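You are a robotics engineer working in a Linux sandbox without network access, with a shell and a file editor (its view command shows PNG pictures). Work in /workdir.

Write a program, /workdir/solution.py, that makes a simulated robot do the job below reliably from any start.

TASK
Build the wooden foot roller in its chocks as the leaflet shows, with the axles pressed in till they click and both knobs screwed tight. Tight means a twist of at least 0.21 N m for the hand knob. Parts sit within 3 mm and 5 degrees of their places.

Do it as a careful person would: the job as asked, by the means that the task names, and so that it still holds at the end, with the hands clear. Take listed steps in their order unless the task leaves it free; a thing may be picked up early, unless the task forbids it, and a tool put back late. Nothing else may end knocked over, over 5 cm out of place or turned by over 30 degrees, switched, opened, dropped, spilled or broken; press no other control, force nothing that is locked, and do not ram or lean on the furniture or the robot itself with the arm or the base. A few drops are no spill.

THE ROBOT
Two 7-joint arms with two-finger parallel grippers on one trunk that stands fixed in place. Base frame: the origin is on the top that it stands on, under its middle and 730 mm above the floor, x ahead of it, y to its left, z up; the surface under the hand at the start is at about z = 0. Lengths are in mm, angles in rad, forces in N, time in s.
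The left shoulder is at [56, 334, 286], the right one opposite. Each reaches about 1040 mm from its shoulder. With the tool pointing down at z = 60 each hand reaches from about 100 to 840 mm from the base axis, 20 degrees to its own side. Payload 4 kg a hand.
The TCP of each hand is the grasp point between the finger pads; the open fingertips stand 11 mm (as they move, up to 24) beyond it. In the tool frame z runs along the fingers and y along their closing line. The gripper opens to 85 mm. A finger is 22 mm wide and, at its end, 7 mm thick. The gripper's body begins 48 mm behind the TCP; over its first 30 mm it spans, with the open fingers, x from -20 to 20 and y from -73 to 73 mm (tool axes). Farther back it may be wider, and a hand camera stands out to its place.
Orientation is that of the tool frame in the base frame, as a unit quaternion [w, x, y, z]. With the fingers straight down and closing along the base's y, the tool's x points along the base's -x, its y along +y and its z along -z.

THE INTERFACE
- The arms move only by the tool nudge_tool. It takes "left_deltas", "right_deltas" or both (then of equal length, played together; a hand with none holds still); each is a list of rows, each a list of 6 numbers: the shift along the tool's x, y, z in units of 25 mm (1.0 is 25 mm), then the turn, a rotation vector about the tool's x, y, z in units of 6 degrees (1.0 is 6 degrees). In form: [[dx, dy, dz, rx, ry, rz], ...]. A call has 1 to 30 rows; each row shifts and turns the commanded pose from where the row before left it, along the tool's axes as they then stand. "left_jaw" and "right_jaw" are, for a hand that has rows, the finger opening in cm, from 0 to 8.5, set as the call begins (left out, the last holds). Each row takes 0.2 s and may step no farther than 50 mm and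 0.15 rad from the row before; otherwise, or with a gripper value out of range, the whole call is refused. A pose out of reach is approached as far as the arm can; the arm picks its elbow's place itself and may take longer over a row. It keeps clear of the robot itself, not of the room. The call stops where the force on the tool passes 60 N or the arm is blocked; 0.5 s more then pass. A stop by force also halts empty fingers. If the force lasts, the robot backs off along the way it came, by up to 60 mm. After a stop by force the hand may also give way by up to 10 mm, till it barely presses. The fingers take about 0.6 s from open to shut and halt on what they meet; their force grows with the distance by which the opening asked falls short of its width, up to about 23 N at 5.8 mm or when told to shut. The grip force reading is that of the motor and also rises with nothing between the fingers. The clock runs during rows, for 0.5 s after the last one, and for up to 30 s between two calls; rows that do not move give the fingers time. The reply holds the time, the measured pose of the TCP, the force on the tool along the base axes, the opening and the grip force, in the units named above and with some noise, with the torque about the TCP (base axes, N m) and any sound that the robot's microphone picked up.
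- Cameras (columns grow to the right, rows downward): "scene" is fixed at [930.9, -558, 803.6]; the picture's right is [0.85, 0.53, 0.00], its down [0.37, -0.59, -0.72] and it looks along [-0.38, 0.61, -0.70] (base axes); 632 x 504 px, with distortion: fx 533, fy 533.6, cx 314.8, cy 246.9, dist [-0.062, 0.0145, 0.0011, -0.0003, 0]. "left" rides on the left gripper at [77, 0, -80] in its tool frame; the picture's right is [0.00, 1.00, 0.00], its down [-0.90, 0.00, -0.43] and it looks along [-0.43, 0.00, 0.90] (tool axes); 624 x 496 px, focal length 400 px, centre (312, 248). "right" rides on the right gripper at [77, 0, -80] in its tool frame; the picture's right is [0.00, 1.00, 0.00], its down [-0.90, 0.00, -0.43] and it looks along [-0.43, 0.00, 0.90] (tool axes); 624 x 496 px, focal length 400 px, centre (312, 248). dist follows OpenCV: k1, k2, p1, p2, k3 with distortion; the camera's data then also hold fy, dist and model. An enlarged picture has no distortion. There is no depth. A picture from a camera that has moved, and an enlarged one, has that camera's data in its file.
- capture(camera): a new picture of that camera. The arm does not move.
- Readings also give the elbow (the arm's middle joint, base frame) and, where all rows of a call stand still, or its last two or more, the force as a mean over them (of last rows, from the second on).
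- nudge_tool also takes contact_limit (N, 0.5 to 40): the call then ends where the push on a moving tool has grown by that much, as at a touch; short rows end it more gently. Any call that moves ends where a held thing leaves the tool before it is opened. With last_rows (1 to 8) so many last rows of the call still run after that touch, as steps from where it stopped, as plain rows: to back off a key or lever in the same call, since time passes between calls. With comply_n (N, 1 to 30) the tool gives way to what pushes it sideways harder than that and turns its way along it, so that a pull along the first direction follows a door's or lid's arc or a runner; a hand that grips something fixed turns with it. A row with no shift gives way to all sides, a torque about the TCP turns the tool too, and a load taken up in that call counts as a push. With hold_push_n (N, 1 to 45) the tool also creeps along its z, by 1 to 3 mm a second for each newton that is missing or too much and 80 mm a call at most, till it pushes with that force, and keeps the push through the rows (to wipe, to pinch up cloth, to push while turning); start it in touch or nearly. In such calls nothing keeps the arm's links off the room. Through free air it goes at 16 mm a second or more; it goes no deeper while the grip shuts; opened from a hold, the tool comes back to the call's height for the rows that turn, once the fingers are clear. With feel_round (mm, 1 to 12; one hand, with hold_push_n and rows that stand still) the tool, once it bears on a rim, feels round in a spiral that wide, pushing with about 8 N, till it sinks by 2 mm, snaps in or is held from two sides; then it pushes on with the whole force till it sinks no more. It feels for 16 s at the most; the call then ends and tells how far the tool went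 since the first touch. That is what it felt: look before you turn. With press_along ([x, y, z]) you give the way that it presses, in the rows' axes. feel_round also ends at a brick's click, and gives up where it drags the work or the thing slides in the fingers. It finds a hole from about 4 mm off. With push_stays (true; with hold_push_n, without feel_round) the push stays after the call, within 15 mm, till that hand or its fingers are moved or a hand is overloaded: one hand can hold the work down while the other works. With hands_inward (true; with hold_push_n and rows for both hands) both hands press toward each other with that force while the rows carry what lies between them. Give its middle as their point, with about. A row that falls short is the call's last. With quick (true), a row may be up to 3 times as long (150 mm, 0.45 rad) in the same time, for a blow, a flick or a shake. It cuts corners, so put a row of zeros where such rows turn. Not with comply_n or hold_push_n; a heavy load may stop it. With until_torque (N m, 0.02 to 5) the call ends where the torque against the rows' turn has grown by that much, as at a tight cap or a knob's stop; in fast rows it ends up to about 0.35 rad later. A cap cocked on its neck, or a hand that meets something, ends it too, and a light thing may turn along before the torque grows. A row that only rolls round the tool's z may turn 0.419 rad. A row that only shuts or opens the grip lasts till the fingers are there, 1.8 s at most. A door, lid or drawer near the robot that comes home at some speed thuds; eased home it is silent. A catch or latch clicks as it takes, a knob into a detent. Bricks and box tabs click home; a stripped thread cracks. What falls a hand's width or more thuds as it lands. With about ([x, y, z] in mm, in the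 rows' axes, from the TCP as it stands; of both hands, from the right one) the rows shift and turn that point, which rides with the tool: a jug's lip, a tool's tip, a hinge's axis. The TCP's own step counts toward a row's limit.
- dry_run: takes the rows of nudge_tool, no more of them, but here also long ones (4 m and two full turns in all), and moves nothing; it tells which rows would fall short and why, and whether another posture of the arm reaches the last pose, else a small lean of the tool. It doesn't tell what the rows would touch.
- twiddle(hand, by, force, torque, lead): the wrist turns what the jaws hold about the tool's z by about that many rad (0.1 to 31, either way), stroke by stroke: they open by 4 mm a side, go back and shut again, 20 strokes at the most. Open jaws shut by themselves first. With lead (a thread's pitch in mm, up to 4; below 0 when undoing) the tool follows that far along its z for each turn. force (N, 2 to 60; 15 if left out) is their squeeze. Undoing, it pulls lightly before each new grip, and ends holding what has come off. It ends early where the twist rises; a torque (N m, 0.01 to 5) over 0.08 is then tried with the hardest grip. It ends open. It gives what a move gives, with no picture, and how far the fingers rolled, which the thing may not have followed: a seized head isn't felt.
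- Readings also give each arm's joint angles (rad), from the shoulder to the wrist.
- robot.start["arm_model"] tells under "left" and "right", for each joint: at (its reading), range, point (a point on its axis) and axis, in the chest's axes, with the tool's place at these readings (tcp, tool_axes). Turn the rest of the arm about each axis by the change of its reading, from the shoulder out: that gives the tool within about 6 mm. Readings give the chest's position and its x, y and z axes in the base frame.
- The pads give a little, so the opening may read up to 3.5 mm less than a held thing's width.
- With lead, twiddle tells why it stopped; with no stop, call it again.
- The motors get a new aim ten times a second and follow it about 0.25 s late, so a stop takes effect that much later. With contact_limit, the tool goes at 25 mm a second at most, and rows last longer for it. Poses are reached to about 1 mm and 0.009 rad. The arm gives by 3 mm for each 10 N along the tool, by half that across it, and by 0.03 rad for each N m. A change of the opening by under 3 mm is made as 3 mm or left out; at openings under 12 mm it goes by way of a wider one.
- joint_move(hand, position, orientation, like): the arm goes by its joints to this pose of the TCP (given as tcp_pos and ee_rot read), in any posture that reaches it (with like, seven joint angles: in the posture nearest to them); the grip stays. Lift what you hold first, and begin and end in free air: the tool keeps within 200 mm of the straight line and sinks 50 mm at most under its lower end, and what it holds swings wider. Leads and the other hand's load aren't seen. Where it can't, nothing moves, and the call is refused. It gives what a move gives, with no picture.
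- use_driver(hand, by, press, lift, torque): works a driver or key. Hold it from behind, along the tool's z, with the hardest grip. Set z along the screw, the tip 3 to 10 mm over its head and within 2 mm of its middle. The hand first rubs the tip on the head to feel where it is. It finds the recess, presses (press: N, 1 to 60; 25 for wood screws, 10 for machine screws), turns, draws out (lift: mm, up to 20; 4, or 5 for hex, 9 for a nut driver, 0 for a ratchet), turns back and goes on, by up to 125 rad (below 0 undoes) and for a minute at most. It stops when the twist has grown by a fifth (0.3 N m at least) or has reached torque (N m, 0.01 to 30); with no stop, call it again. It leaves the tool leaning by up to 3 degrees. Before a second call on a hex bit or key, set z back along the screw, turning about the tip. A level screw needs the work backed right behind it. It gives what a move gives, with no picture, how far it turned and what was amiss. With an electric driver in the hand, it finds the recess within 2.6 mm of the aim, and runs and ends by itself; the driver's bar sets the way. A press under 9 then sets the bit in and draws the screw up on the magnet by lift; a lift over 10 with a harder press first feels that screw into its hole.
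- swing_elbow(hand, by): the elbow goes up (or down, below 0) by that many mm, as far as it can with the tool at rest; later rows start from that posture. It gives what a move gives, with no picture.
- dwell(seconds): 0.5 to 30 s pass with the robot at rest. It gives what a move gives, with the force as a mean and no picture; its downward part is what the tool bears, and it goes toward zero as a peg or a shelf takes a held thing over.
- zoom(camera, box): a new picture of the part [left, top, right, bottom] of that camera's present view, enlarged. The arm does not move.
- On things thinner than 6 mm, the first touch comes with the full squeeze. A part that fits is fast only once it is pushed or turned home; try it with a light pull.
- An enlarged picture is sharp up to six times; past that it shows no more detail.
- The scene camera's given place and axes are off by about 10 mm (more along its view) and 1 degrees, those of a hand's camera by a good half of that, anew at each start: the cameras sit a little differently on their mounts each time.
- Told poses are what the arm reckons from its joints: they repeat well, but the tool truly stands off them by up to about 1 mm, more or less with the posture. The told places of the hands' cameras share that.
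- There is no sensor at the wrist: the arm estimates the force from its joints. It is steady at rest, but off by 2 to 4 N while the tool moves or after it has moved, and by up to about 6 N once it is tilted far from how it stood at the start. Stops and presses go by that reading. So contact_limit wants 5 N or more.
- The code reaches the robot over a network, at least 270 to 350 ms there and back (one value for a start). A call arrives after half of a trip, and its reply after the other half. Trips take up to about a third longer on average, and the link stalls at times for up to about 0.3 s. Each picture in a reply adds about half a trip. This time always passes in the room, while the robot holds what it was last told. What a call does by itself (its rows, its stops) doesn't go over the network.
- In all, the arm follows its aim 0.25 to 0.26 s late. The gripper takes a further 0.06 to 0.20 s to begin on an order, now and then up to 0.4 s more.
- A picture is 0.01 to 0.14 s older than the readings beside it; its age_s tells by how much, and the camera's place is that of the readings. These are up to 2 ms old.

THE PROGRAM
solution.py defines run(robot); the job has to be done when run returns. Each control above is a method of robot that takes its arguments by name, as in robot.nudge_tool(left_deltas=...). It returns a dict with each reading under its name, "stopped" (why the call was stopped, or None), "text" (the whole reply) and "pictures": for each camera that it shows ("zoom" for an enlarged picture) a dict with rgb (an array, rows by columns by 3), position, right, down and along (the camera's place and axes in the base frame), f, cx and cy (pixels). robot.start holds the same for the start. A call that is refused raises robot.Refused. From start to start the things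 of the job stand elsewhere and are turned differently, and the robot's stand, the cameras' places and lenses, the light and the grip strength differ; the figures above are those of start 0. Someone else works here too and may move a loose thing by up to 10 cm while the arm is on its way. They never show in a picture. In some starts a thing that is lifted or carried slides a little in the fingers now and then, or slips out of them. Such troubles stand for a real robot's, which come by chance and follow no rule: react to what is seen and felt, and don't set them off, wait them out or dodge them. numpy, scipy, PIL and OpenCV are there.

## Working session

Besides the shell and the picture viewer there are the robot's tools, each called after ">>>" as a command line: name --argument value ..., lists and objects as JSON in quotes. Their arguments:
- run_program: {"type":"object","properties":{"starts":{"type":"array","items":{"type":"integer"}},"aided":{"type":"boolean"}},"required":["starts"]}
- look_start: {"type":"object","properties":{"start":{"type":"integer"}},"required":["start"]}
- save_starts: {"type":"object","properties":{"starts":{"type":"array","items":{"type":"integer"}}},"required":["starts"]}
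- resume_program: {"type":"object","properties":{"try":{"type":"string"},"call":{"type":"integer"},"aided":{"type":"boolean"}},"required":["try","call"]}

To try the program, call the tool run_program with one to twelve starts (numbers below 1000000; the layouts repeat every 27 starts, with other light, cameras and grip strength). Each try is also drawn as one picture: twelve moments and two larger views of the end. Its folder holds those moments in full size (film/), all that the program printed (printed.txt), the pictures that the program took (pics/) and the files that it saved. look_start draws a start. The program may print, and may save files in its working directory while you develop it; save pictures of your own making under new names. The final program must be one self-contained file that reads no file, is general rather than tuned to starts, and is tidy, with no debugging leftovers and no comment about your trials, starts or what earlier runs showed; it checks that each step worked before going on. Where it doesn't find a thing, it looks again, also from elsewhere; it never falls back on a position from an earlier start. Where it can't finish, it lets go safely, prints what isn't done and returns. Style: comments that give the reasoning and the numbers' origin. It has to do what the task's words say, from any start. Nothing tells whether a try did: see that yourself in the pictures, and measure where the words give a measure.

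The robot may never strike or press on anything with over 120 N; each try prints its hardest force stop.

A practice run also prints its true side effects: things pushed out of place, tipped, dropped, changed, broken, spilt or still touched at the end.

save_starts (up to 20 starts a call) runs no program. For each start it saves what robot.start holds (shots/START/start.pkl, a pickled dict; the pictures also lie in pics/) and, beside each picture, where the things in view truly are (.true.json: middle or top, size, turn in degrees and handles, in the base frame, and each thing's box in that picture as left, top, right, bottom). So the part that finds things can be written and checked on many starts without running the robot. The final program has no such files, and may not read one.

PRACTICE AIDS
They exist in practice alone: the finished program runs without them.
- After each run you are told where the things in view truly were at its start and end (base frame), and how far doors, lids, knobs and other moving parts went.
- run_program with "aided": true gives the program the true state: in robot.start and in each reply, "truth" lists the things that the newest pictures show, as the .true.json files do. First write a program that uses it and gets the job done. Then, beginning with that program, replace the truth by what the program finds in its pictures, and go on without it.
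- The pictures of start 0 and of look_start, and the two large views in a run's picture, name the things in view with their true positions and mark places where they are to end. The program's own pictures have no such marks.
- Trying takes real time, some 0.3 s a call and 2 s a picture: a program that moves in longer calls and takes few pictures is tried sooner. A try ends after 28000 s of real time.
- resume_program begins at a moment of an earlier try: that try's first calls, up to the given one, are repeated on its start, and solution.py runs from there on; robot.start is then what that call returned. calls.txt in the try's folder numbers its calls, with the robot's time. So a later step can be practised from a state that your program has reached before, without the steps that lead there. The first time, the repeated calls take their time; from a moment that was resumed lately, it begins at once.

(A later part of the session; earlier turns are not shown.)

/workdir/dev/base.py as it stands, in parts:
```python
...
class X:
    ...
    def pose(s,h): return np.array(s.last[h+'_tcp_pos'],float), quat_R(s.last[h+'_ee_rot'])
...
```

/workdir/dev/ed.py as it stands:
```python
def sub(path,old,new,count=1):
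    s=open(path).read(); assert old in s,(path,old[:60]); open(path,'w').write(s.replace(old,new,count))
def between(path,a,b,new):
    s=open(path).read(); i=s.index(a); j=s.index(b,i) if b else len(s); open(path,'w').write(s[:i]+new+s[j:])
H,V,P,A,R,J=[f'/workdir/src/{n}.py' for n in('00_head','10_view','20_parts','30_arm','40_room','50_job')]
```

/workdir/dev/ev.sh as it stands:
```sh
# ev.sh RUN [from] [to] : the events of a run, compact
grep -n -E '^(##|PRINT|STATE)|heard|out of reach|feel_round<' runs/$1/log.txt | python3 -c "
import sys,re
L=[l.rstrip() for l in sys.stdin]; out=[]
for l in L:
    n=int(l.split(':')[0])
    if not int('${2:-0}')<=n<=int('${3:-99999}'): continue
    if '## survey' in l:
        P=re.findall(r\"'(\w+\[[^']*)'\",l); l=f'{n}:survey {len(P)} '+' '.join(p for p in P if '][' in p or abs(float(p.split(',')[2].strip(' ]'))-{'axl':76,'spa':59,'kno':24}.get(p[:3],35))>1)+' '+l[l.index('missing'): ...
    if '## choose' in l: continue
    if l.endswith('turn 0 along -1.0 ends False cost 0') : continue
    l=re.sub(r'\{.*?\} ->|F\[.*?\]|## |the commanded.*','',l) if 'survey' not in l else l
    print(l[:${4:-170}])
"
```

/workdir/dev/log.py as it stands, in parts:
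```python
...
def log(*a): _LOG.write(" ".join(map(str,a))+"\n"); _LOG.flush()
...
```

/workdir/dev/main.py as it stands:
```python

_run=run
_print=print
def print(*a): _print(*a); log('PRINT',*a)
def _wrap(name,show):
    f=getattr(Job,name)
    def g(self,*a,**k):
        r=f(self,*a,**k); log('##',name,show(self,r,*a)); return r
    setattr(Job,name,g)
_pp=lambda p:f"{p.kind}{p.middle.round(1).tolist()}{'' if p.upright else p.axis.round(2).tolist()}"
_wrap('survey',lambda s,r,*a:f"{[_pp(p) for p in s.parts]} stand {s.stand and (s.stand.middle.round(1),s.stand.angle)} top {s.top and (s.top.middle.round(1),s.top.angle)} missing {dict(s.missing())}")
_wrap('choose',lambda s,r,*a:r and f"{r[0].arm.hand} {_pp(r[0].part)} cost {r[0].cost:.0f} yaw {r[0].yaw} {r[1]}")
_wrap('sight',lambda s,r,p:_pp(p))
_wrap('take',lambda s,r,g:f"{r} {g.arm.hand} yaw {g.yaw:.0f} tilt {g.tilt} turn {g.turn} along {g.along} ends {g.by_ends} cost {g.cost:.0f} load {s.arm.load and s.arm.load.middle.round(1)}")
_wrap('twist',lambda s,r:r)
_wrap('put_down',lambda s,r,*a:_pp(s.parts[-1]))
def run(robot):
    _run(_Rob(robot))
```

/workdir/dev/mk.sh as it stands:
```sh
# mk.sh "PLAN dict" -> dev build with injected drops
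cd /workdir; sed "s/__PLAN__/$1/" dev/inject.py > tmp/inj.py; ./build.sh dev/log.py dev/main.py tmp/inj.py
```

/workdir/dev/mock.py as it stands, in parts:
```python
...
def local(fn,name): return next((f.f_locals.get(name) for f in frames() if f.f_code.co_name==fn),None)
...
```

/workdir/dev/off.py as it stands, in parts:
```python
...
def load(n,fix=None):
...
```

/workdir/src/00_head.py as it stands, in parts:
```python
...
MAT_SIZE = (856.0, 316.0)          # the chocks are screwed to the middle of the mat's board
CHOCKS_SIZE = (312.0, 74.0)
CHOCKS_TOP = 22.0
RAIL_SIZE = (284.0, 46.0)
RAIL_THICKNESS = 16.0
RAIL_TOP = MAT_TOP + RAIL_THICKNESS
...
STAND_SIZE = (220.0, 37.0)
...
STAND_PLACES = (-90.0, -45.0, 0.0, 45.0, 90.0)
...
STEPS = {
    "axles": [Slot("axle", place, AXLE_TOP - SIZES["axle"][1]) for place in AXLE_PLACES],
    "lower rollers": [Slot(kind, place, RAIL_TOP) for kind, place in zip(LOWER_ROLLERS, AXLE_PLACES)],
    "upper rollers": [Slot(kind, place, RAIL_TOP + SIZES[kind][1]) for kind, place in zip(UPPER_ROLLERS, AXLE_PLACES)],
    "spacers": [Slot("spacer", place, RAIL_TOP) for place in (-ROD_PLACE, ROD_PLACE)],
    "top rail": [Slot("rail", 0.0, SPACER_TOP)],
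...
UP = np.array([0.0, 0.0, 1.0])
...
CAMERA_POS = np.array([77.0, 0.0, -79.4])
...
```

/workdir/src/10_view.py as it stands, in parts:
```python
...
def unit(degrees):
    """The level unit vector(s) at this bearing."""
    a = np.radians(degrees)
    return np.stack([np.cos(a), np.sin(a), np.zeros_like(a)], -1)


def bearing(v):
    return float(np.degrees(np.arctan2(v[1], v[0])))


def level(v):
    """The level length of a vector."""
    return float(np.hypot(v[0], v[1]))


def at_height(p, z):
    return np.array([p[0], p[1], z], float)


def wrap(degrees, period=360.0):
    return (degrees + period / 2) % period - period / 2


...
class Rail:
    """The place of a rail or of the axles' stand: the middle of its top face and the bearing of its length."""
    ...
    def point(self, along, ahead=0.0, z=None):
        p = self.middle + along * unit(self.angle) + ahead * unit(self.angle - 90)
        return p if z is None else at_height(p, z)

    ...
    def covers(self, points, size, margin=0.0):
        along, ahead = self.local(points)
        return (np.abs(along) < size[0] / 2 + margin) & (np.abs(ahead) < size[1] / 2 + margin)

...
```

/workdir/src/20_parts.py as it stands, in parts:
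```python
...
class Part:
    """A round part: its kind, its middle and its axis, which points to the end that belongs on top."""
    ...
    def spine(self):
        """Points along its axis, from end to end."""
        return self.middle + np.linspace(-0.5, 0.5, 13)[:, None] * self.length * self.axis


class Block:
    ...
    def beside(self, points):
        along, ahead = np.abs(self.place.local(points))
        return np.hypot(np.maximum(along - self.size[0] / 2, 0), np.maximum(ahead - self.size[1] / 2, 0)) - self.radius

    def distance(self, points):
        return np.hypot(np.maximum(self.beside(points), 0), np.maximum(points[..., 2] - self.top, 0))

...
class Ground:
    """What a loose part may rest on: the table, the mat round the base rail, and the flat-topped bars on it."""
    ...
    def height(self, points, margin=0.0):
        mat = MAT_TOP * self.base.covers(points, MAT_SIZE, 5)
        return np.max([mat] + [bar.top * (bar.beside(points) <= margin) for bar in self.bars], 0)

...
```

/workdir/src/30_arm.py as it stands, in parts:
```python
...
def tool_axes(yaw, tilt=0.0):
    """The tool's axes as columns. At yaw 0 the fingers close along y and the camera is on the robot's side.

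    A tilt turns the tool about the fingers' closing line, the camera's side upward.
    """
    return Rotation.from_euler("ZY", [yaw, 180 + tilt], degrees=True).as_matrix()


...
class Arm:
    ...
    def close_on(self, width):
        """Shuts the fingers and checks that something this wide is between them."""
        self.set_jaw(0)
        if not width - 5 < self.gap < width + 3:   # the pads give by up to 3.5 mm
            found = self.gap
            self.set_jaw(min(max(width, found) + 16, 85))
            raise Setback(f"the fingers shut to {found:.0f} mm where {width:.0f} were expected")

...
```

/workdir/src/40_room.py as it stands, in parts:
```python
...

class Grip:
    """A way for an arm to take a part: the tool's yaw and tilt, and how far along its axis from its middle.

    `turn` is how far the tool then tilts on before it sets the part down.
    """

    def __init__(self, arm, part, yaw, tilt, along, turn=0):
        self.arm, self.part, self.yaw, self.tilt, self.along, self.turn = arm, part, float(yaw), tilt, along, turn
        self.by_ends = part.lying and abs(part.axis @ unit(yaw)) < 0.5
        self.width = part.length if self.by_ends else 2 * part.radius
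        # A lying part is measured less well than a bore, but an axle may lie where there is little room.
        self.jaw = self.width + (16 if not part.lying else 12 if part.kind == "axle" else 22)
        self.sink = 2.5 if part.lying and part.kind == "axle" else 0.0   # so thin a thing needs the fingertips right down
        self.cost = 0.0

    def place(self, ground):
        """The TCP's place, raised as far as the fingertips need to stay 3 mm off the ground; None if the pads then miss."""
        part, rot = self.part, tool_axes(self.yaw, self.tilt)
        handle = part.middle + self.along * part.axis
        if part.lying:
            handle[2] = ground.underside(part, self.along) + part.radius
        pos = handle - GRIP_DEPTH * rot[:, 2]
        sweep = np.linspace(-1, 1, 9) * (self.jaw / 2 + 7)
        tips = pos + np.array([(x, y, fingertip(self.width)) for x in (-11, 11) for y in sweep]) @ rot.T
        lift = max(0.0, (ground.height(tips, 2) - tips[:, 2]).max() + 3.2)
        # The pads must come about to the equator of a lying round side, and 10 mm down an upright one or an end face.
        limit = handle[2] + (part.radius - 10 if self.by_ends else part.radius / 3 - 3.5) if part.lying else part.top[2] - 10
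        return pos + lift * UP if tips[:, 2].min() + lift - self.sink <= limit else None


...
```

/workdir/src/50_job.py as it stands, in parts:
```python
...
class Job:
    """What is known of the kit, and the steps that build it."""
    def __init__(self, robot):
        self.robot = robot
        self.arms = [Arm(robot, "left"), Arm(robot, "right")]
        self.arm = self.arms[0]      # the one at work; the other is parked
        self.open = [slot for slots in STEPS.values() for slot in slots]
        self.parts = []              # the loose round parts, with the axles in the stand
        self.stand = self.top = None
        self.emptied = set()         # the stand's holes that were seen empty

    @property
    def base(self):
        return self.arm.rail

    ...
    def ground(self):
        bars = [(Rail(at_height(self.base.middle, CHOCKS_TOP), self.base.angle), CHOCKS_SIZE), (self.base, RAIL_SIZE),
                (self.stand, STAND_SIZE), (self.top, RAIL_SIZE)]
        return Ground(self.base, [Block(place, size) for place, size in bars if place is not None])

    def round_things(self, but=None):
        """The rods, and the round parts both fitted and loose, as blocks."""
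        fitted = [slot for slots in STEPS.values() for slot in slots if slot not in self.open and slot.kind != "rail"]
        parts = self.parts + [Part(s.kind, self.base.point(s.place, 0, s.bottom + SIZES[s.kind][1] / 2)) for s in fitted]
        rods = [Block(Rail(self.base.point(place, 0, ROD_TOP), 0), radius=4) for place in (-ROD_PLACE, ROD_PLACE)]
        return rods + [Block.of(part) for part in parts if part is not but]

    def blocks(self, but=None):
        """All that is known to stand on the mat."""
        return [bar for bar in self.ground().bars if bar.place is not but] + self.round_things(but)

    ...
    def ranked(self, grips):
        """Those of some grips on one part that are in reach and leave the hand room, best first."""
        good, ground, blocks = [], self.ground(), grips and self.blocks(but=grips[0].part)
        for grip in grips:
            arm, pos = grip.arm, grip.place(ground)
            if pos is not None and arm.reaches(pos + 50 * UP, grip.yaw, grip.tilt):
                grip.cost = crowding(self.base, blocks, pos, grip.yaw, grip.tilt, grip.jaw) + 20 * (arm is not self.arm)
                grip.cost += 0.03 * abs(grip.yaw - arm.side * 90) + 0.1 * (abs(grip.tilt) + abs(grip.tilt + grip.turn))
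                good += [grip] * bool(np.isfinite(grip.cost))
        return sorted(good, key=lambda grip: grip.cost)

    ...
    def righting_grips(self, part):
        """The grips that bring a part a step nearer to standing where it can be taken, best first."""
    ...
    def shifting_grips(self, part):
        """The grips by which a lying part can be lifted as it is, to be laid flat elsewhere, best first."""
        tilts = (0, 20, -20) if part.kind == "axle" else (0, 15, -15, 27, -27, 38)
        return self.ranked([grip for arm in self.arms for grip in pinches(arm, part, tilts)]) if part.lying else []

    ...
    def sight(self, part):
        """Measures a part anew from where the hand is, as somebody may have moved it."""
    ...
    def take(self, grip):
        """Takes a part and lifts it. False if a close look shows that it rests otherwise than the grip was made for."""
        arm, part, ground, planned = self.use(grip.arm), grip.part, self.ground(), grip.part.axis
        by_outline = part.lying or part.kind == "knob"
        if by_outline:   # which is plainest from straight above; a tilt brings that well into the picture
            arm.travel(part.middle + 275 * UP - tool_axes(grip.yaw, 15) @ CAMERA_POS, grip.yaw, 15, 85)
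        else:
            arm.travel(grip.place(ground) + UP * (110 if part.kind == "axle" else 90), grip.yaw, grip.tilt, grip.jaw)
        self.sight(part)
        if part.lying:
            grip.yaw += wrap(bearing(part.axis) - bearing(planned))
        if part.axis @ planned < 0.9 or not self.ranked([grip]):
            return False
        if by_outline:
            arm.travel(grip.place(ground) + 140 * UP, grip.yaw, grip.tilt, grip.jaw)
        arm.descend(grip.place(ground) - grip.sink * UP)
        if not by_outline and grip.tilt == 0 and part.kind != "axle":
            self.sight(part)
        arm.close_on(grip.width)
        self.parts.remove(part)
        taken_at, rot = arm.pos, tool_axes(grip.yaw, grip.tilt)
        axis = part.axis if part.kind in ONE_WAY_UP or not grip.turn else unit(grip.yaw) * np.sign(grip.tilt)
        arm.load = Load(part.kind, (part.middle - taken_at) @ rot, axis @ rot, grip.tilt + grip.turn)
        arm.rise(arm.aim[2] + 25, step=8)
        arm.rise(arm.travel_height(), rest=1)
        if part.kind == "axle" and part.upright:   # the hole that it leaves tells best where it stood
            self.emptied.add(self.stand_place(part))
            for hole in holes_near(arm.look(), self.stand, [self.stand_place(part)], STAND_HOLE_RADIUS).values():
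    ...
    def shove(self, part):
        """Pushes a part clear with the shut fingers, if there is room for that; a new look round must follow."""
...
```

View /workdir/tmp/o.png

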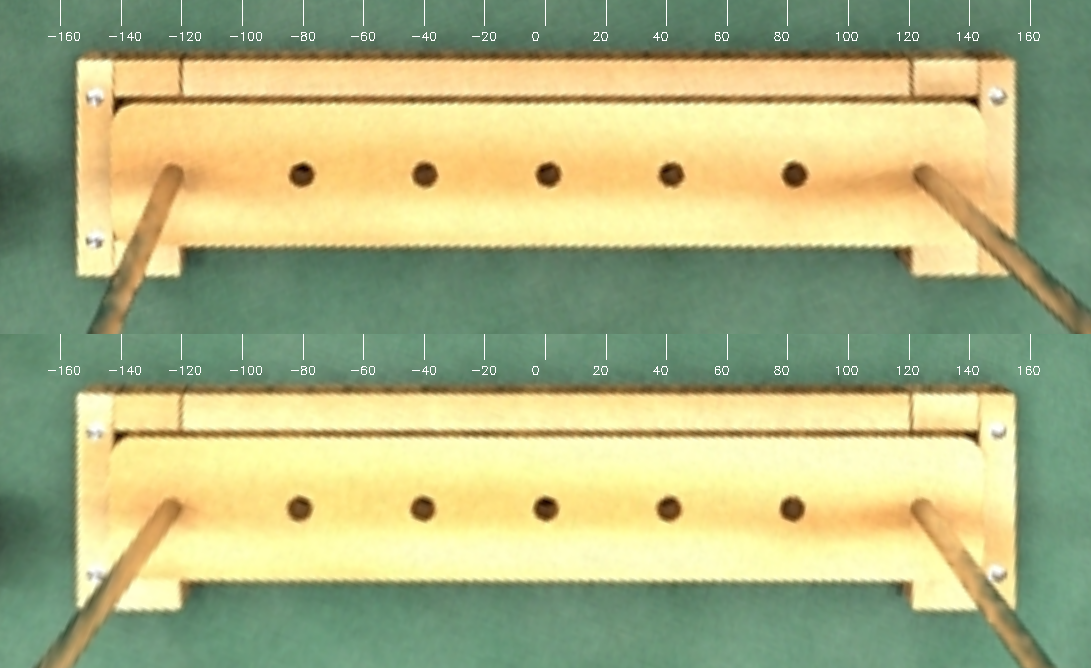

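```bash
cd /workdir && cat > tmp/p1.py <<'E'
from ed import *
sub(H,"CHOCKS_TOP = 22.0\n","CHOCKS_TOP = 22.0\nCHOCKS = (((0, -30), (312, 14)), ((-138, 0), (36, 74)), ((138, 0), (36, 74)))   # (along, ahead) and size: open in front\n")
between(J,"        bars = [(Rail(at_height(self.base.middle","        return Ground(",'''        bars = [(Rail(self.base.point(*place, CHOCKS_TOP), self.base.angle), size) for place, size in CHOCKS]
        bars += [(self.base, RAIL_SIZE), (self.stand, STAND_SIZE), (self.top, RAIL_SIZE)]
''')
sub(R,"class Grip:",'''def hidden(blocks, point, pos, yaw, tilt):
    """Whether something stands between a point and the camera of a hand in this pose."""
    line = np.linspace(point, pos + tool_axes(yaw, tilt) @ CAMERA_POS, 20)
    return any(block.distance(line).min() < 6 for block in blocks if block.top > point[2] and block.beside(point) < 100)


class Grip:''')
sub(J,'''        self.emptied = set()         # the stand's holes that were seen empty
''','''        self.emptied = set()         # the stand's holes that were seen empty
        self.failed = []             # (a part's middle, the yaw) of the grips that came to nothing
''')
sub(J,'''                good += [grip] * bool(np.isfinite(grip.cost))
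''','''                if np.isfinite(grip.cost):
                    grip.cost += 15 * hidden(blocks, grip.part.top, pos, grip.yaw, grip.tilt)
                    grip.cost += 25 * sum(level(middle - grip.part.middle) < 12 and abs(wrap(yaw - grip.yaw)) < 35
                                          for middle, yaw in self.failed)
                    good.append(grip)
''')
sub(J,'''        by_outline = part.lying or part.kind == "knob"
''','''        by_outline = part.lying or part.kind == "knob"
        self.failed.append((part.middle, grip.yaw))
''')
sub(J,'''        if not by_outline and grip.tilt == 0 and part.kind != "axle":
            self.sight(part)
        arm.close_on(grip.width)
''','''        if not (by_outline or grip.tilt or part.kind == "axle" or hidden(self.blocks(but=part), part.top, arm.pos, grip.yaw, 0)):
            self.sight(part)
        arm.close_on(grip.width)
        self.failed.pop()
''')
E
PYTHONPATH=dev python3 tmp/p1.py
cat > tmp/mc.py <<'E'
# Monte Carlo: a part drops somewhere on its way; can the planner get it back?  args: seed count [kinds]
import sys,json; sys.path.insert(0,'dev')
from off import *
rng=np.random.default_rng(int(sys.argv[1])); N=int(sys.argv[2]); kinds=sys.argv[3].split(',') if len(sys.argv)>3 else None
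class Go(Exception): pass
def layout(n):
    class Rb: start=pickle.load(open(f'shots/{n}/start.pkl','rb'))
    th={}
    for c in ['scene','left','right']:
        for t in json.load(open(f'shots/{n}/pics/000_{c}.true.json'))['things']: th[(t['name'],tuple(t['centre']))]=t
    T=list(th.values()); sp=[t['centre'] for t in T if t['name']=='spacer']; b=Rail([sp[0][0]-100,np.mean(sp,0)[1],28],90); tr=[t for t in T if 'holes' in t['name']][0]
    j=Job(Rb)
    for a in j.arms: a.rail=b
    j.top=Rail(at_height(tr['centre'],28),tr['yaw']); j.stand=Rail(b.point(-300,-95,36),90)
    j.parts=[Part(t['name'].split()[0],t['centre'],unit(t['yaw']+90.) if t['tilt']>45 else UP) for t in T if 'roller' in t['name'] or t['name']=='spacer']+[Part('knob',b.point(350,-90,24)),Part('knob',b.point(230,-50,24))]
    j.parts+=[Part('axle',j.stand.point(p,0,76)) for p in STAND_PLACES]; return j
def verdict(j,p):
    if j.righting_grips(p): return 'R'
    if j.shifting_grips(p): return 's'
    def use(a): raise Go
    j.use=use
    try: j.shove(p)
    except Go: return 'p'
    return '-'
def case():
    while 1:
        n=int(rng.choice([n for n in range(27) if n!=24])); k=int(rng.integers(20)); slots=[s for v in STEPS.values() for s in v]
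        kd='roller' if 5<=k<15 else slots[k].kind
        if kd!='rail' and (not kinds or kd in kinds): break
    j=layout(n); b=j.base
    for s in slots[:k+1]:
        if s.kind=='rail': j.top=Rail(b.point(0,0,138),90)
        else:
            c=[p for p in j.parts if p.kind==s.kind]
            if not c: return case()
            p=min(c,key=lambda p:level(p.middle-b.point(s.place))); j.parts.remove(p)
        if s is not slots[k]: j.open.remove(s)
    f=np.clip(rng.uniform(-.25,1.1),0,1); at=p.middle+f*(b.point(s.place)-p.middle); g=j.ground()
    for i in range(500):
        q=Part(p.kind,at+np.r_[rng.normal(0,38+i/4,2),0],unit(rng.uniform(0,360)) if rng.random()<.67 or p.kind=='axle' else UP*(rng.choice([1,-1]) if p.kind=='knob' else 1))
        h=g.height(q.middle); q.middle[2]=h+(q.radius if q.lying else q.length/2); pts=q.spine() if q.lying else q.middle[None]
        if not b.covers(q.middle,MAT_SIZE) or min(x.beside(pts).min() for x in j.round_things())<q.radius: continue
        if q.length<60 and min([x.beside(pts).min() for x in g.bars if x.top>h]+[99])<q.radius*.85: continue
        break
    j.parts.append(q); return n,k,kd,j,q
if __name__=='__main__':
    C=collections.defaultdict(collections.Counter)
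    for _ in range(N):
        n,k,kd,j,q=case(); v=verdict(j,q)
        if v=='-':
            near=sorted([p for p in j.parts if p is not q and level(p.middle-q.middle)<150],key=lambda p:level(p.middle-q.middle)); al=list(j.parts)
            j.parts=[q]; v='n' if near and verdict(j,q)!='-' else '-'
            if v=='-' and k<17: j.top=None; v='t' if verdict(j,q)!='-' else '-'
            print(v,'layout',n,'step',k,q.kind,np.round(j.base.local(q.middle)),int(q.middle[2]),'up' if not q.lying else round(bearing(q.axis)%180),[(p.kind[:4],np.round(j.base.local(p.middle)).astype(int).tolist()) for p in near[:2]],flush=True)
        C[kd][v]+=1
    for k,c in C.items(): print(k,dict(c))
E
(timeout 560 python3 tmp/mc.py 1 300 > tmp/mc1.txt 2>&1 &  timeout 560 python3 tmp/mc.py 2 300 > tmp/mc2.txt 2>&1; wait); cat tmp/mc1.txt tmp/mc2.txt | sort | cut -c1-120
```

```text
- layout 22 step 19 knob [104.  37.] 24 up []
- layout 22 step 2 axle [-292.  -65.] 16 78 [('wais', [-250, -34]), ('axle', [-345, -95])]
- layout 26 step 3 axle [-103.  -45.] 16 78 [('wais', [-145, 60]), ('spac', [-120, 100])]
axle {'s': 65, 'R': 3, 't': 1, 'p': 6, 'n': 6, '-': 2}
axle {'s': 87, 'p': 3, 'R': 4, 'n': 1}
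knob {'-': 1, 'R': 19, 's': 10, 'p': 1}
knob {'s': 12, 'R': 29, 'p': 3}
n layout 11 step 11 ribbed [-88.  74.] 28 11 [('spac', [-120, 100])]
n layout 12 step 11 ribbed [-83.  55.] 28 118 [('spac', [-120, 100])]
n layout 14 step 3 axle [-359. -128.] 16 86 [('ribb', [-348, -152]), ('axle', [-390, -95])]
n layout 16 step 4 axle [53. 74.] 16 53 [('stud', [12, 84]), ('ribb', [62, 122])]
n layout 18 step 0 axle [-96.  49.] 16 120 [('spac', [-120, 100]), ('wais', [-183, 46])]
n layout 18 step 1 axle [-238.  -59.] 16 83 [('stud', [-299, -25]), ('axle', [-300, -95])]
n layout 2 step 0 axle [-219.  -53.] 16 77 [('axle', [-255, -95]), ('stud', [-202, 12])]
n layout 23 step 2 axle [-352. -114.] 16 159 [('axle', [-345, -95]), ('axle', [-390, -95])]
n layout 23 step 8 studded [-84.  78.] 28 16 [('spac', [-120, 100])]
n layout 5 step 2 axle [-372. -124.] 16 87 [('axle', [-390, -95]), ('axle', [-345, -95])]
roller {'R': 103, 's': 36, 'n': 1, 'p': 1}
roller {'s': 41, 'R': 95, 'p': 4, 'n': 2}
spacer {'p': 1, 'R': 17, 's': 14}
spacer {'p': 4, 'R': 15, 's': 12, 't': 1}
t layout 12 step 3 axle [-50. -32.] 26 127 [('spac', [-120, 100])]
t layout 19 step 16 spacer [119. -52.] 22 70 [('knob', [230, -50])]
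```

```bash
cd /workdir && bash dev/mk.sh "{'axle':[3],'roller':[4,9],'spacer':[2],'rail':[1],'knob':[2]}" && timeout 500 python3 dev/mock.py 3 1 0.1 0 2>&1 | tail -3
```

```text
1744 solution.py
  put knob [247. -83.] 14 [ 0. -0.  1.]
The foot roller is built.
1121 calls /tmp/tmp15zw09s5
```

>>> run_program --starts '[30,32,37,49]' --aided true

```text
start 30: the program ran to its end; ended at 1535 s after 795 calls; force stops 0; side effects: none; picture: runs/019_start30/film.png
truly, at the start (base frame, mm): ribbed roller middle [679.0, -8.0, 35.0], turned 95.0 degrees; studded roller middle [504.0, 211.0, 35.0], turned 95.0 degrees; waisted roller middle [570.0, 186.0, 35.0], turned 140.0 degrees; studded roller middle [638.0, -422.0, 35.0], turned -154.0 degrees; ribbed roller middle [508.0, 290.0, 35.0], turned 170.0 degrees; studded roller middle [333.0, -430.0, 15.0], turned -91.0 degrees; ribbed roller middle [627.0, -236.0, 35.0], turned -95.0 degrees; waisted roller middle [692.0, -186.0, 35.0], turned -53.0 degrees; ribbed roller middle [615.0, 129.0, 35.0], turned -7.0 degrees; studded roller middle [620.0, 266.0, 35.0], turned -100.0 degrees; spacer middle [633.0, -195.0, 59.0], turned 90.0 degrees; spacer middle [633.0, 45.0, 59.0], turned 90.0 degrees; side rail with holes middle [418.0, -102.0, 20.0], turned 81.0 degrees; axle middle [438.0, -465.0, 76.0], turned 90.0 degrees; axle middle [438.0, -420.0, 76.0], turned 90.0 degrees; axle middle [438.0, -375.0, 76.0], turned 90.0 degrees
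truly, at the end (base frame, mm): ribbed roller middle [552.0, -35.0, 100.0], turned 90.0 degrees; studded roller middle [541.0, -114.0, 55.0], turned 88.0 degrees; waisted roller middle [541.0, -75.0, 55.0], turned 137.0 degrees; studded roller middle [552.0, 5.0, 100.0], turned -70.0 degrees; ribbed roller middle [541.0, 5.0, 55.0], turned 160.0 degrees; studded roller middle [552.0, -154.0, 100.0], turned -160.0 degrees; ribbed roller middle [541.0, -154.0, 55.0], turned 92.0 degrees; waisted roller middle [552.0, -75.0, 100.0], turned -68.0 degrees; ribbed roller middle [552.0, -115.0, 100.0], turned -122.0 degrees; studded roller middle [541.0, -35.0, 55.0], turned -94.0 degrees; spacer middle [547.0, -196.0, 79.0], turned 91.0 degrees; spacer middle [547.0, 47.0, 79.0], turned 89.0 degrees; side rail with holes middle [518.0, -72.0, 61.0], turned 90.0 degrees; axle middle [546.0, -155.0, 80.0], turned 90.0 degrees; axle middle [546.0, -115.0, 80.0], turned 100.0 degrees; axle middle [546.0, 5.0, 80.0], turned -60.0 degrees
Setback: injected axle.
Setback: injected roller.
Setback: the fingers shut to 8 mm where 32 were expected.
Setback: injected spacer.
Setback: the right arm fell short of a pose.
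Setback: the right arm fell short of a pose.
Not finished, as a knob won't come tight. Not done: knobs.

start 32: the program ran to its end; ended at 2491 s after 1294 calls; force stops 0; side effects: fr roller03 on the floor; picture: runs/019_start32/film.png
truly, at the start (base frame, mm): ribbed roller middle [574.0, -257.0, 35.0], turned 19.0 degrees; studded roller middle [481.0, 136.0, 35.0], turned 164.0 degrees; waisted roller middle [580.0, 277.0, 35.0], turned -70.0 degrees; studded roller middle [641.0, -338.0, 35.0], turned -154.0 degrees; ribbed roller middle [414.0, 216.0, 35.0], turned 80.0 degrees; studded roller middle [624.0, -36.0, 35.0], turned -145.0 degrees; ribbed roller middle [293.0, -394.0, 15.0], turned 83.0 degrees; waisted roller middle [434.0, -357.0, 35.0], turned -104.0 degrees; ribbed roller middle [482.0, 264.0, 35.0], turned -82.0 degrees; studded roller middle [581.0, 180.0, 35.0], turned 162.0 degrees; spacer middle [583.0, -195.0, 59.0], turned 90.0 degrees; spacer middle [583.0, 45.0, 59.0], turned 90.0 degrees; side rail with holes middle [373.0, -75.0, 20.0], turned 90.0 degrees; axle middle [388.0, -465.0, 76.0], turned 90.0 degrees; axle middle [388.0, -420.0, 76.0], turned 90.0 degrees; axle middle [388.0, -375.0, 76.0], turned 90.0 degrees
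truly, at the end (base frame, mm): ribbed roller middle [483.0, -35.0, 97.0], turned 32.0 degrees; studded roller middle [483.0, 6.0, 97.0], turned 162.0 degrees; waisted roller middle [484.0, -75.0, 51.0], turned -68.0 degrees; ribbed roller middle [483.0, -155.0, 51.0], turned 85.0 degrees; studded roller middle [483.0, -115.0, 51.0], turned -146.0 degrees; ribbed roller middle [483.0, -115.0, 97.0], turned 70.0 degrees; waisted roller middle [484.0, -75.0, 97.0], turned -17.0 degrees; ribbed roller middle [484.0, 6.0, 51.0], turned -87.0 degrees; studded roller middle [483.0, -35.0, 51.0], turned 162.0 degrees; spacer middle [673.0, -155.0, 14.0], turned 78.0 degrees; spacer middle [583.0, 45.0, 59.0], turned 90.0 degrees; side rail with holes middle [373.0, -75.0, 20.0], turned 90.0 degrees; axle middle [483.0, -155.0, 76.0], turned 90.0 degrees; axle middle [483.0, -115.0, 76.0], turned 89.0 degrees; axle middle [483.0, 5.0, 76.0], turned -9.0 degrees; axle middle [483.0, -75.0, 76.0], turned 90.0 degrees
Setback: injected axle.
Setback: a part slipped out of the right hand.
Setback: a part slipped out of the right hand.
Setback: the fingers shut to 8 mm where 30 were expected.
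Setback: the studded part is not where it was seen.
Setback: the studded part is not where it was seen.
Setback: the studded part is not where it was seen.
Setback: the studded part is not where it was seen.
Setback: the fingers shut to 0 mm where 32 were expected.
Setback: the studded part is not where it was seen.
Setback: the studded part is not where it was seen.
Setback: the studded part is not where it was seen.
Not finished, as ten tries in a row have fitted nothing. Not done: upper rollers, spacers, top rail, knobs.

start 37: the program ran to its end; ended at 784 s after 392 calls; force stops 0; side effects: none; picture: runs/019_start37/film.png
truly, at the start (base frame, mm): ribbed roller middle [394.0, -390.0, 35.0], turned 176.0 degrees; studded roller middle [635.0, 163.0, 35.0], turned -82.0 degrees; waisted roller middle [504.0, 166.0, 35.0], turned -9.0 degrees; studded roller middle [608.0, -441.0, 35.0], turned 85.0 degrees; ribbed roller middle [501.0, 238.0, 35.0], turned -165.0 degrees; studded roller middle [604.0, -120.0, 35.0], turned 150.0 degrees; ribbed roller middle [489.0, -416.0, 35.0], turned 134.0 degrees; waisted roller middle [403.0, -269.0, 35.0], turned -73.0 degrees; ribbed roller middle [605.0, 311.0, 35.0], turned 85.0 degrees; studded roller middle [574.0, 214.0, 35.0], turned 128.0 degrees; spacer middle [633.0, -195.0, 59.0], turned 90.0 degrees; spacer middle [633.0, 45.0, 59.0], turned 90.0 degrees; side rail with holes middle [451.0, -85.0, 20.0], turned 93.0 degrees; axle middle [438.0, -465.0, 76.0], turned 90.0 degrees; axle middle [438.0, -420.0, 76.0], turned 90.0 degrees; axle middle [438.0, -375.0, 76.0], turned 90.0 degrees
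truly, at the end (base frame, mm): ribbed roller middle [394.0, -390.0, 35.0], turned 176.0 degrees; studded roller middle [635.0, 163.0, 35.0], turned -82.0 degrees; waisted roller middle [504.0, 166.0, 35.0], turned -9.0 degrees; studded roller middle [608.0, -441.0, 35.0], turned 85.0 degrees; ribbed roller middle [501.0, 238.0, 35.0], turned -165.0 degrees; studded roller middle [604.0, -120.0, 35.0], turned 150.0 degrees; ribbed roller middle [489.0, -416.0, 35.0], turned 134.0 degrees; waisted roller middle [403.0, -269.0, 35.0], turned -73.0 degrees; ribbed roller middle [605.0, 311.0, 35.0], turned 85.0 degrees; studded roller middle [574.0, 214.0, 35.0], turned 128.0 degrees; spacer middle [641.0, -137.0, 21.0], turned 175.0 degrees; spacer middle [633.0, 45.0, 59.0], turned 90.0 degrees; side rail with holes middle [451.0, -85.0, 20.0], turned 93.0 degrees; axle middle [632.0, -337.0, 81.0], turned 80.0 degrees; axle middle [635.0, -301.0, 86.0], turned 95.0 degrees; axle middle [637.0, -257.0, 88.0], turned 130.0 degrees
Setback: injected axle.
Setback: the hand met something on its way down to a part.
Setback: the axle part won't go on.
Setback: the right arm was stopped.
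Setback: the right arm fell short of a pose.
Not finished, as an axle won't click. Not done: axles, lower rollers, upper rollers, spacers, top rail, knobs.

start 49: the program ran to its end; ended at 1646 s after 860 calls; force stops 0; side effects: none; picture: runs/019_start49/film.png
truly, at the start (base frame, mm): ribbed roller middle [602.0, -98.0, 35.0], turned 153.0 degrees; studded roller middle [484.0, 185.0, 35.0], turned -4.0 degrees; waisted roller middle [478.0, 119.0, 35.0], turned -180.0 degrees; studded roller middle [390.0, -334.0, 35.0], turned 42.0 degrees; ribbed roller middle [617.0, 308.0, 35.0], turned 153.0 degrees; studded roller middle [336.0, -338.0, 23.0], turned 73.0 degrees; ribbed roller middle [658.0, -104.0, 35.0], turned 68.0 degrees; waisted roller middle [499.0, -325.0, 35.0], turned -5.0 degrees; ribbed roller middle [607.0, 138.0, 35.0], turned 81.0 degrees; studded roller middle [609.0, 243.0, 35.0], turned -110.0 degrees; spacer middle [633.0, -195.0, 59.0], turned 90.0 degrees; spacer middle [633.0, 45.0, 59.0], turned 90.0 degrees; side rail with holes middle [423.0, -75.0, 20.0], turned 90.0 degrees; axle middle [438.0, -465.0, 76.0], turned 90.0 degrees; axle middle [438.0, -420.0, 76.0], turned 90.0 degrees; axle middle [438.0, -375.0, 76.0], turned 90.0 degrees
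truly, at the end (base frame, mm): ribbed roller middle [543.0, -154.0, 55.0], turned 162.0 degrees; studded roller middle [555.0, 6.0, 100.0], turned -10.0 degrees; waisted roller middle [545.0, -74.0, 56.0], turned -165.0 degrees; studded roller middle [543.0, -114.0, 55.0], turned 125.0 degrees; ribbed roller middle [543.0, 6.0, 55.0], turned 155.0 degrees; studded roller middle [555.0, -154.0, 100.0], turned 85.0 degrees; ribbed roller middle [555.0, -114.0, 100.0], turned 69.0 degrees; waisted roller middle [559.0, -74.0, 99.0], turned -54.0 degrees; ribbed roller middle [555.0, -34.0, 100.0], turned 124.0 degrees; studded roller middle [543.0, -34.0, 55.0], turned -111.0 degrees; spacer middle [549.0, -196.0, 79.0], turned -111.0 degrees; spacer middle [549.0, 47.0, 79.0], turned 90.0 degrees; side rail with holes middle [474.0, -75.0, 26.0], turned 92.0 degrees; axle middle [549.0, -154.0, 80.0], turned 90.0 degrees; axle middle [549.0, -114.0, 80.0], turned 90.0 degrees; axle middle [549.0, 6.0, 80.0], turned -94.0 degrees
Setback: injected axle.
Setback: injected roller.
Setback: injected roller.
Setback: the fingers shut to 8 mm where 20 were expected.
Setback: injected rail.
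Not finished, as a knob won't come tight. Not done: knobs.
```

```bash
cd /workdir && cat > tmp/e2.py <<'E'
import sys,cv2,numpy as np
ims=[cv2.imread(f'runs/{r}/film.png')[600:1000,60:580] for r in sys.argv[1:]]
while len(ims)%2: ims.append(ims[0]*0)
cv2.imwrite('tmp/o.png',np.vstack([np.hstack(ims[i:i+2]) for i in range(0,len(ims),2)]))
E
python3 tmp/e2.py 019_start30 019_start32 019_start37 019_start49; bash dev/ev.sh 019_start37 60 999 200 | grep -v -E 'sight (axle|ribbed|studded|waisted|spacer)\[[^]]*\]$|turn 0 along (10.0|34.0|-1.0) ends False cost [0-9] '
```

```text
64:take True right yaw -90 tilt 0 turn 0 along -1.0 ends False cost 25 load [ 0.5 -0.  14.4]
68:126.0 r feel_round<lower<_l2   [531.8, -156.7, 90.3] y-89.5  gap 8.1 ['the right tool went since the first touch: [-2.1, -1.5, -1.2]', 'heard: snap', 'stopped in row 3 (right hand): it sank and bea
83:take True right yaw -90 tilt 0 turn 0 along -1.0 ends False cost 25 load [-0.3  0.  15.1]
88:157.2 r rise<press_axle<fit   -> [533.2, -115.0, 91.2] y-89.8  gap 8.1 ['heard: snap']
103:take True right yaw -90 tilt 0 turn 0 along -1.0 ends False cost 25 load [-1.   0.  14.5]
105:182.5 r t2<lower<_l2   [478.7, -221.8, 250.7] y-90.1  gap 22.4 ['heard: thud']
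107:STATE INJECT axle f=0.20 []
108:PRINT Setback: injected axle.
176:survey 15 axle[484.6, -186.1, 16.0][0.04, 1.0, 0.0] missing {'axle': 2}
185:PRINT Setback: the hand met something on its way down to a part.
253:survey 17 axle[485.4, -190.3, 16.0][0.04, 1.0, 0.0] missing {}
265:take True right yaw -130 tilt 0 turn 0 along -1.0 ends False cost 26 load [-1.4  0.  14.8]
269:462.5 r feel_round<lower<_l2   [533.1, -72.3, 109.5] y-90.1  gap 8.1 ['the right tool went since the first touch: [-1.0, 0.8, -11.4]', 'heard: snap', 'stopped in row 3 (right hand): it sank and be
271:481.3 r feel_round<lower<_l2   [531.1, -74.9, 110.0] y-90.7  gap 8.1 ['the right tool went since the first touch: [-2.1, -1.5, 0.3]']
272:482.5 r rise<feel_round<lower   -> [531.0, -75.8, 111.7] y-90.8  gap 8.1
275:492.6 r feel_round<lower<_l2   [532.2, -74.6, 109.5] y-91.1  gap 8.1 ['the right tool went since the first touch: [-0.9, -1.1, -0.1]', 'stopped in row 3 (right hand): it sank and bears again, or i
277:511.4 r feel_round<lower<_l2   [532.8, -73.7, 109.3] y-91.7  gap 8.1 ['the right tool went since the first touch: [0.2, 0.6, -0.2]']
278:512.4 r rise<feel_round<lower   -> [531.8, -75.3, 112.2] y-91.8  gap 8.1
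280:PRINT Setback: the axle part won't go on.
286:PRINT Setback: the right arm was stopped.
290:PRINT Setback: the right arm fell short of a pose.
291:529.4 r touches<let_go   [628.7, -294.5, 123.3] y-89.5  gap 4.4 ['heard: pop', 'stops so far: 1', 'stopped in row 3 (right hand): TOUCH']
357:survey 16 axle[486.0, -189.3, 16.0][0.04, 1.0, 0.0] spacer[646.6, -134.0, 22.0][-0.1, 0.99, 0.0] missing {'axle': 1}
369:take True right yaw -200 tilt 0 turn 0 along -1.0 ends False cost 31 load [ 1.4  0.  15.4]
384:711.5 r feel_round<press_axle<fit   [526.2, -72.6, 83.1] y-89.8  gap 8.1 ['the right tool went since the first touch: [-6.6, 3.3, 0.1]', 'stops so far: 1']
385:712.6 r rise<feel_round<press_axle   -> [523.4, -70.7, 87.7] y-89.9  gap 8.1 ['stops so far: 1']
396:740.2 r feel_round<press_axle<fit   [522.9, -76.4, 83.2] y-89.8  gap 8.1 ['the right tool went since the first touch: [-1.8, -5.9, 0.0]', 'stops so far: 1']
397:741.2 r rise<feel_round<press_axle   -> [519.3, -76.8, 87.6] y-89.9  gap 8.1 ['stops so far: 1']
408:768.9 r feel_round<press_axle<fit   [518.3, -83.4, 83.1] y-90.0  gap 8.1 ['the right tool went since the first touch: [-1.2, -6.5, 0.0]', 'stops so far: 1']
409:769.9 r rise<feel_round<press_axle   -> [514.7, -82.9, 88.5] y-89.7  gap 8.1 ['stops so far: 1']
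411:PRINT Not finished, as an axle won't click. Not done: axles, lower rollers, upper rollers, spacers, top rail, knobs.
```

View /workdir/tmp/o.png

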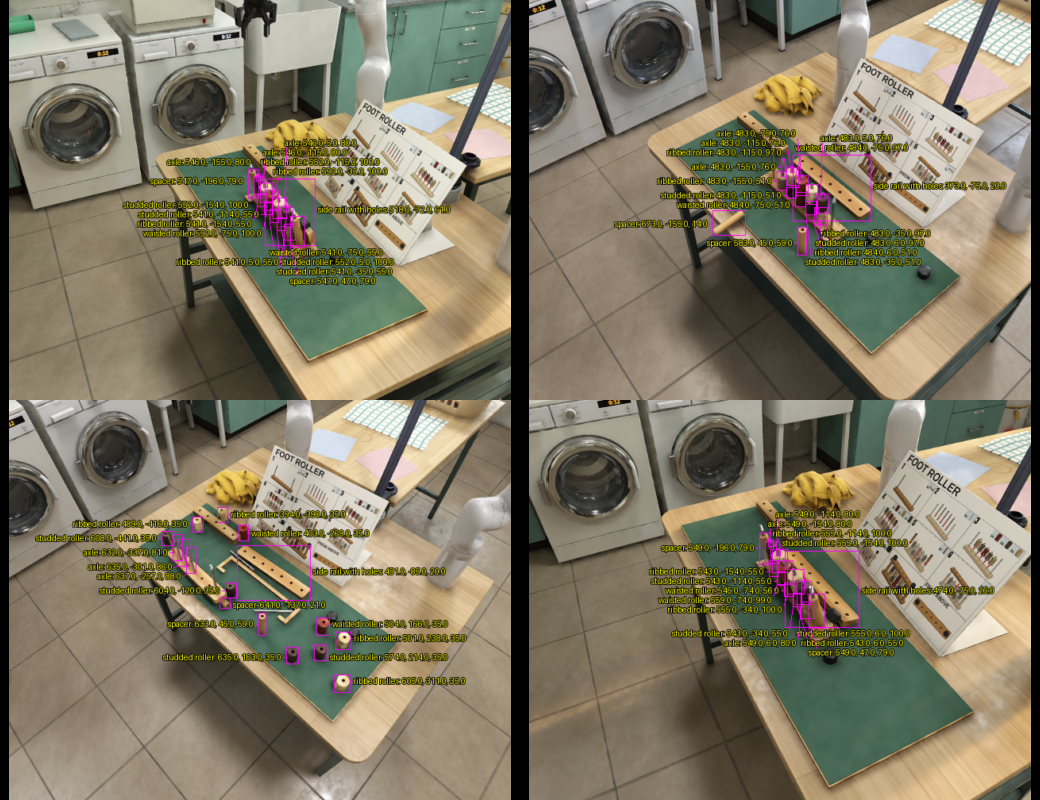

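```bash
cd /workdir && cat > dev/lg.sh <<'E'
# lg.sh RUN from to [width]: raw log lines, compact
sed -n "$2,$3p" runs/$1/log.txt | sed -E "s/'contact_limit': /CL/; s/stopped in row ([0-9]+) \((right|left) hand\):/r\1/; s/the commanded pose.*//; s/'(right|left)_jaw': /jaw/; s/ off \[.*//; s/<_l2|<g//g; s/the (right|left) tool went since the first touch/went/" | cut -c1-${4:-150}
E
sed -n 176p runs/019_start37/log.txt | grep -o "'axle.*" ; bash dev/lg.sh 019_start37 177 186;  sed -n 253p runs/019_start37/log.txt | grep -o "'axle.*"; bash dev/lg.sh 019_start37 254 270
```

```text
'axle[484.6, -186.1, 16.0][0.04, 1.0, 0.0]'] stand None top (array([450.4, -84.5,  28. ]), np.float64(92.84524131567356)) missing {'axle': 2}
## choose None
304.3 r travel<take  {jaw4.8} -> [407.5, -268.6, 204.6] y179.9 F[-1.4, -2.1, -1.1] gap 48.0 
305.7 r travel<take   -> [407.4, -268.6, 149.9] y180.0 F[-1.2, -0.3, -0.9] gap 48.0 
   PIC v059 sight
## sight waisted[403.6, -269.1, 35.0]
307.5 r descend<take   -> [408.2, -269.4, 150.1] y179.9 F[-0.4, -0.4, -0.4] gap 48.0 
312.2 r touches<descend<take  {CL7.0} -> [409.1, -270.8, 66.6] y180.0 F[-0.7, -4.4, 1.5] gap 48.0 ['r18 TOUCH']
313.6 r touches<descend<take  {CL7.0} -> [408.6, -271.2, 66.8] y179.7 F[-0.6, -4.2, -1.6] gap 48.0 ['r2 TOUCH']
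PRINT Setback: the hand met something on its way down to a part.
314.8 l riseo_home<let_go   -> [380.3, 540.1, 400.5] y90.0 F[-1.0, -1.1, 0.6] gap 85.2 
'axle[437.7, -374.5, 76.0]', 'axle[437.7, -284.5, 76.0]', 'axle[485.4, -190.3, 16.0][0.04, 1.0, 0.0]'] stand (array([ 437.7, -374.5,   36. ]), np.float64(89.96403597584315)) top (array([450. , -84.6,  28. ]), np.float64(92.94729874686335)) missing {}
## choose right axle[437.7, -374.5, 76.0] cost 1 yaw -130.0 Slot(kind='axle', place=0.0, bottom=16.0)
439.1 r travel<take  {jaw2.4} -> [437.4, -374.9, 205.5] y-129.9 F[0.1, -1.1, -0.9] gap 24.4 
440.4 r travel<take   -> [438.0, -375.2, 200.9] y-129.8 F[-1.0, -1.9, -0.9] gap 24.4 
   PIC v090 sight
## sight axle[437.9, -373.9, 76.0]
442.1 r descend<take   -> [438.1, -373.6, 200.8] y-129.9 F[-0.4, -1.8, -1.1] gap 24.4 
447.3 r touches<descend<take  {CL7.0} -> [437.9, -373.1, 90.4] y-129.8 F[-1.3, -1.0, -0.3] gap 24.4 
449.1 r set_jaw<close_on<take  {jaw0.0} -> [438.2, -373.2, 90.8] y-129.8 F[-1.5, -0.6, -0.6] gap 8.1 
450.7 r rise<take   -> [438.0, -374.0, 115.6] y-129.9 F[0.3, 0.9, 0.0] gap 8.1 
452.5 r rise<take   -> [437.5, -374.0, 251.9] y-130.5 F[-0.4, -1.7, -2.1] gap 8.1 
   PIC v091 take
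## take True right yaw -130 tilt 0 turn 0 along -1.0 ends False cost 26 load [-1.4  0.  14.8]
455.8 r travel<lower   -> [534.2, -73.2, 253.0] y-90.0 F[-0.3, -0.9, -0.6] gap 8.1 
457.6 r travel<lower   -> [534.2, -73.0, 121.1] y-90.2 F[0.3, -1.6, -1.4] gap 8.1 
458.9 r touches<lower  {CL7.0} -> [534.3, -73.1, 120.9] y-90.1 F[-0.1, -1.8, -0.6] gap 8.1 ['r2 TOUCH']
462.5 r feel_round<lower  {'hold_push_n': 8, 'feel_round': 5} -> [533.1, -72.3, 109.5] y-90.1 F[-1.9, -2.3, -1.4] gap 8.1 ['went: [-1.0, 0.8, -11.4]',
463.9 r touches<lower  {CL7.0} -> [533.2, -73.3, 109.7] y-90.2 F[-2.3, -3.8, -1.1] gap 8.1 ['r3 TOUCH']
```

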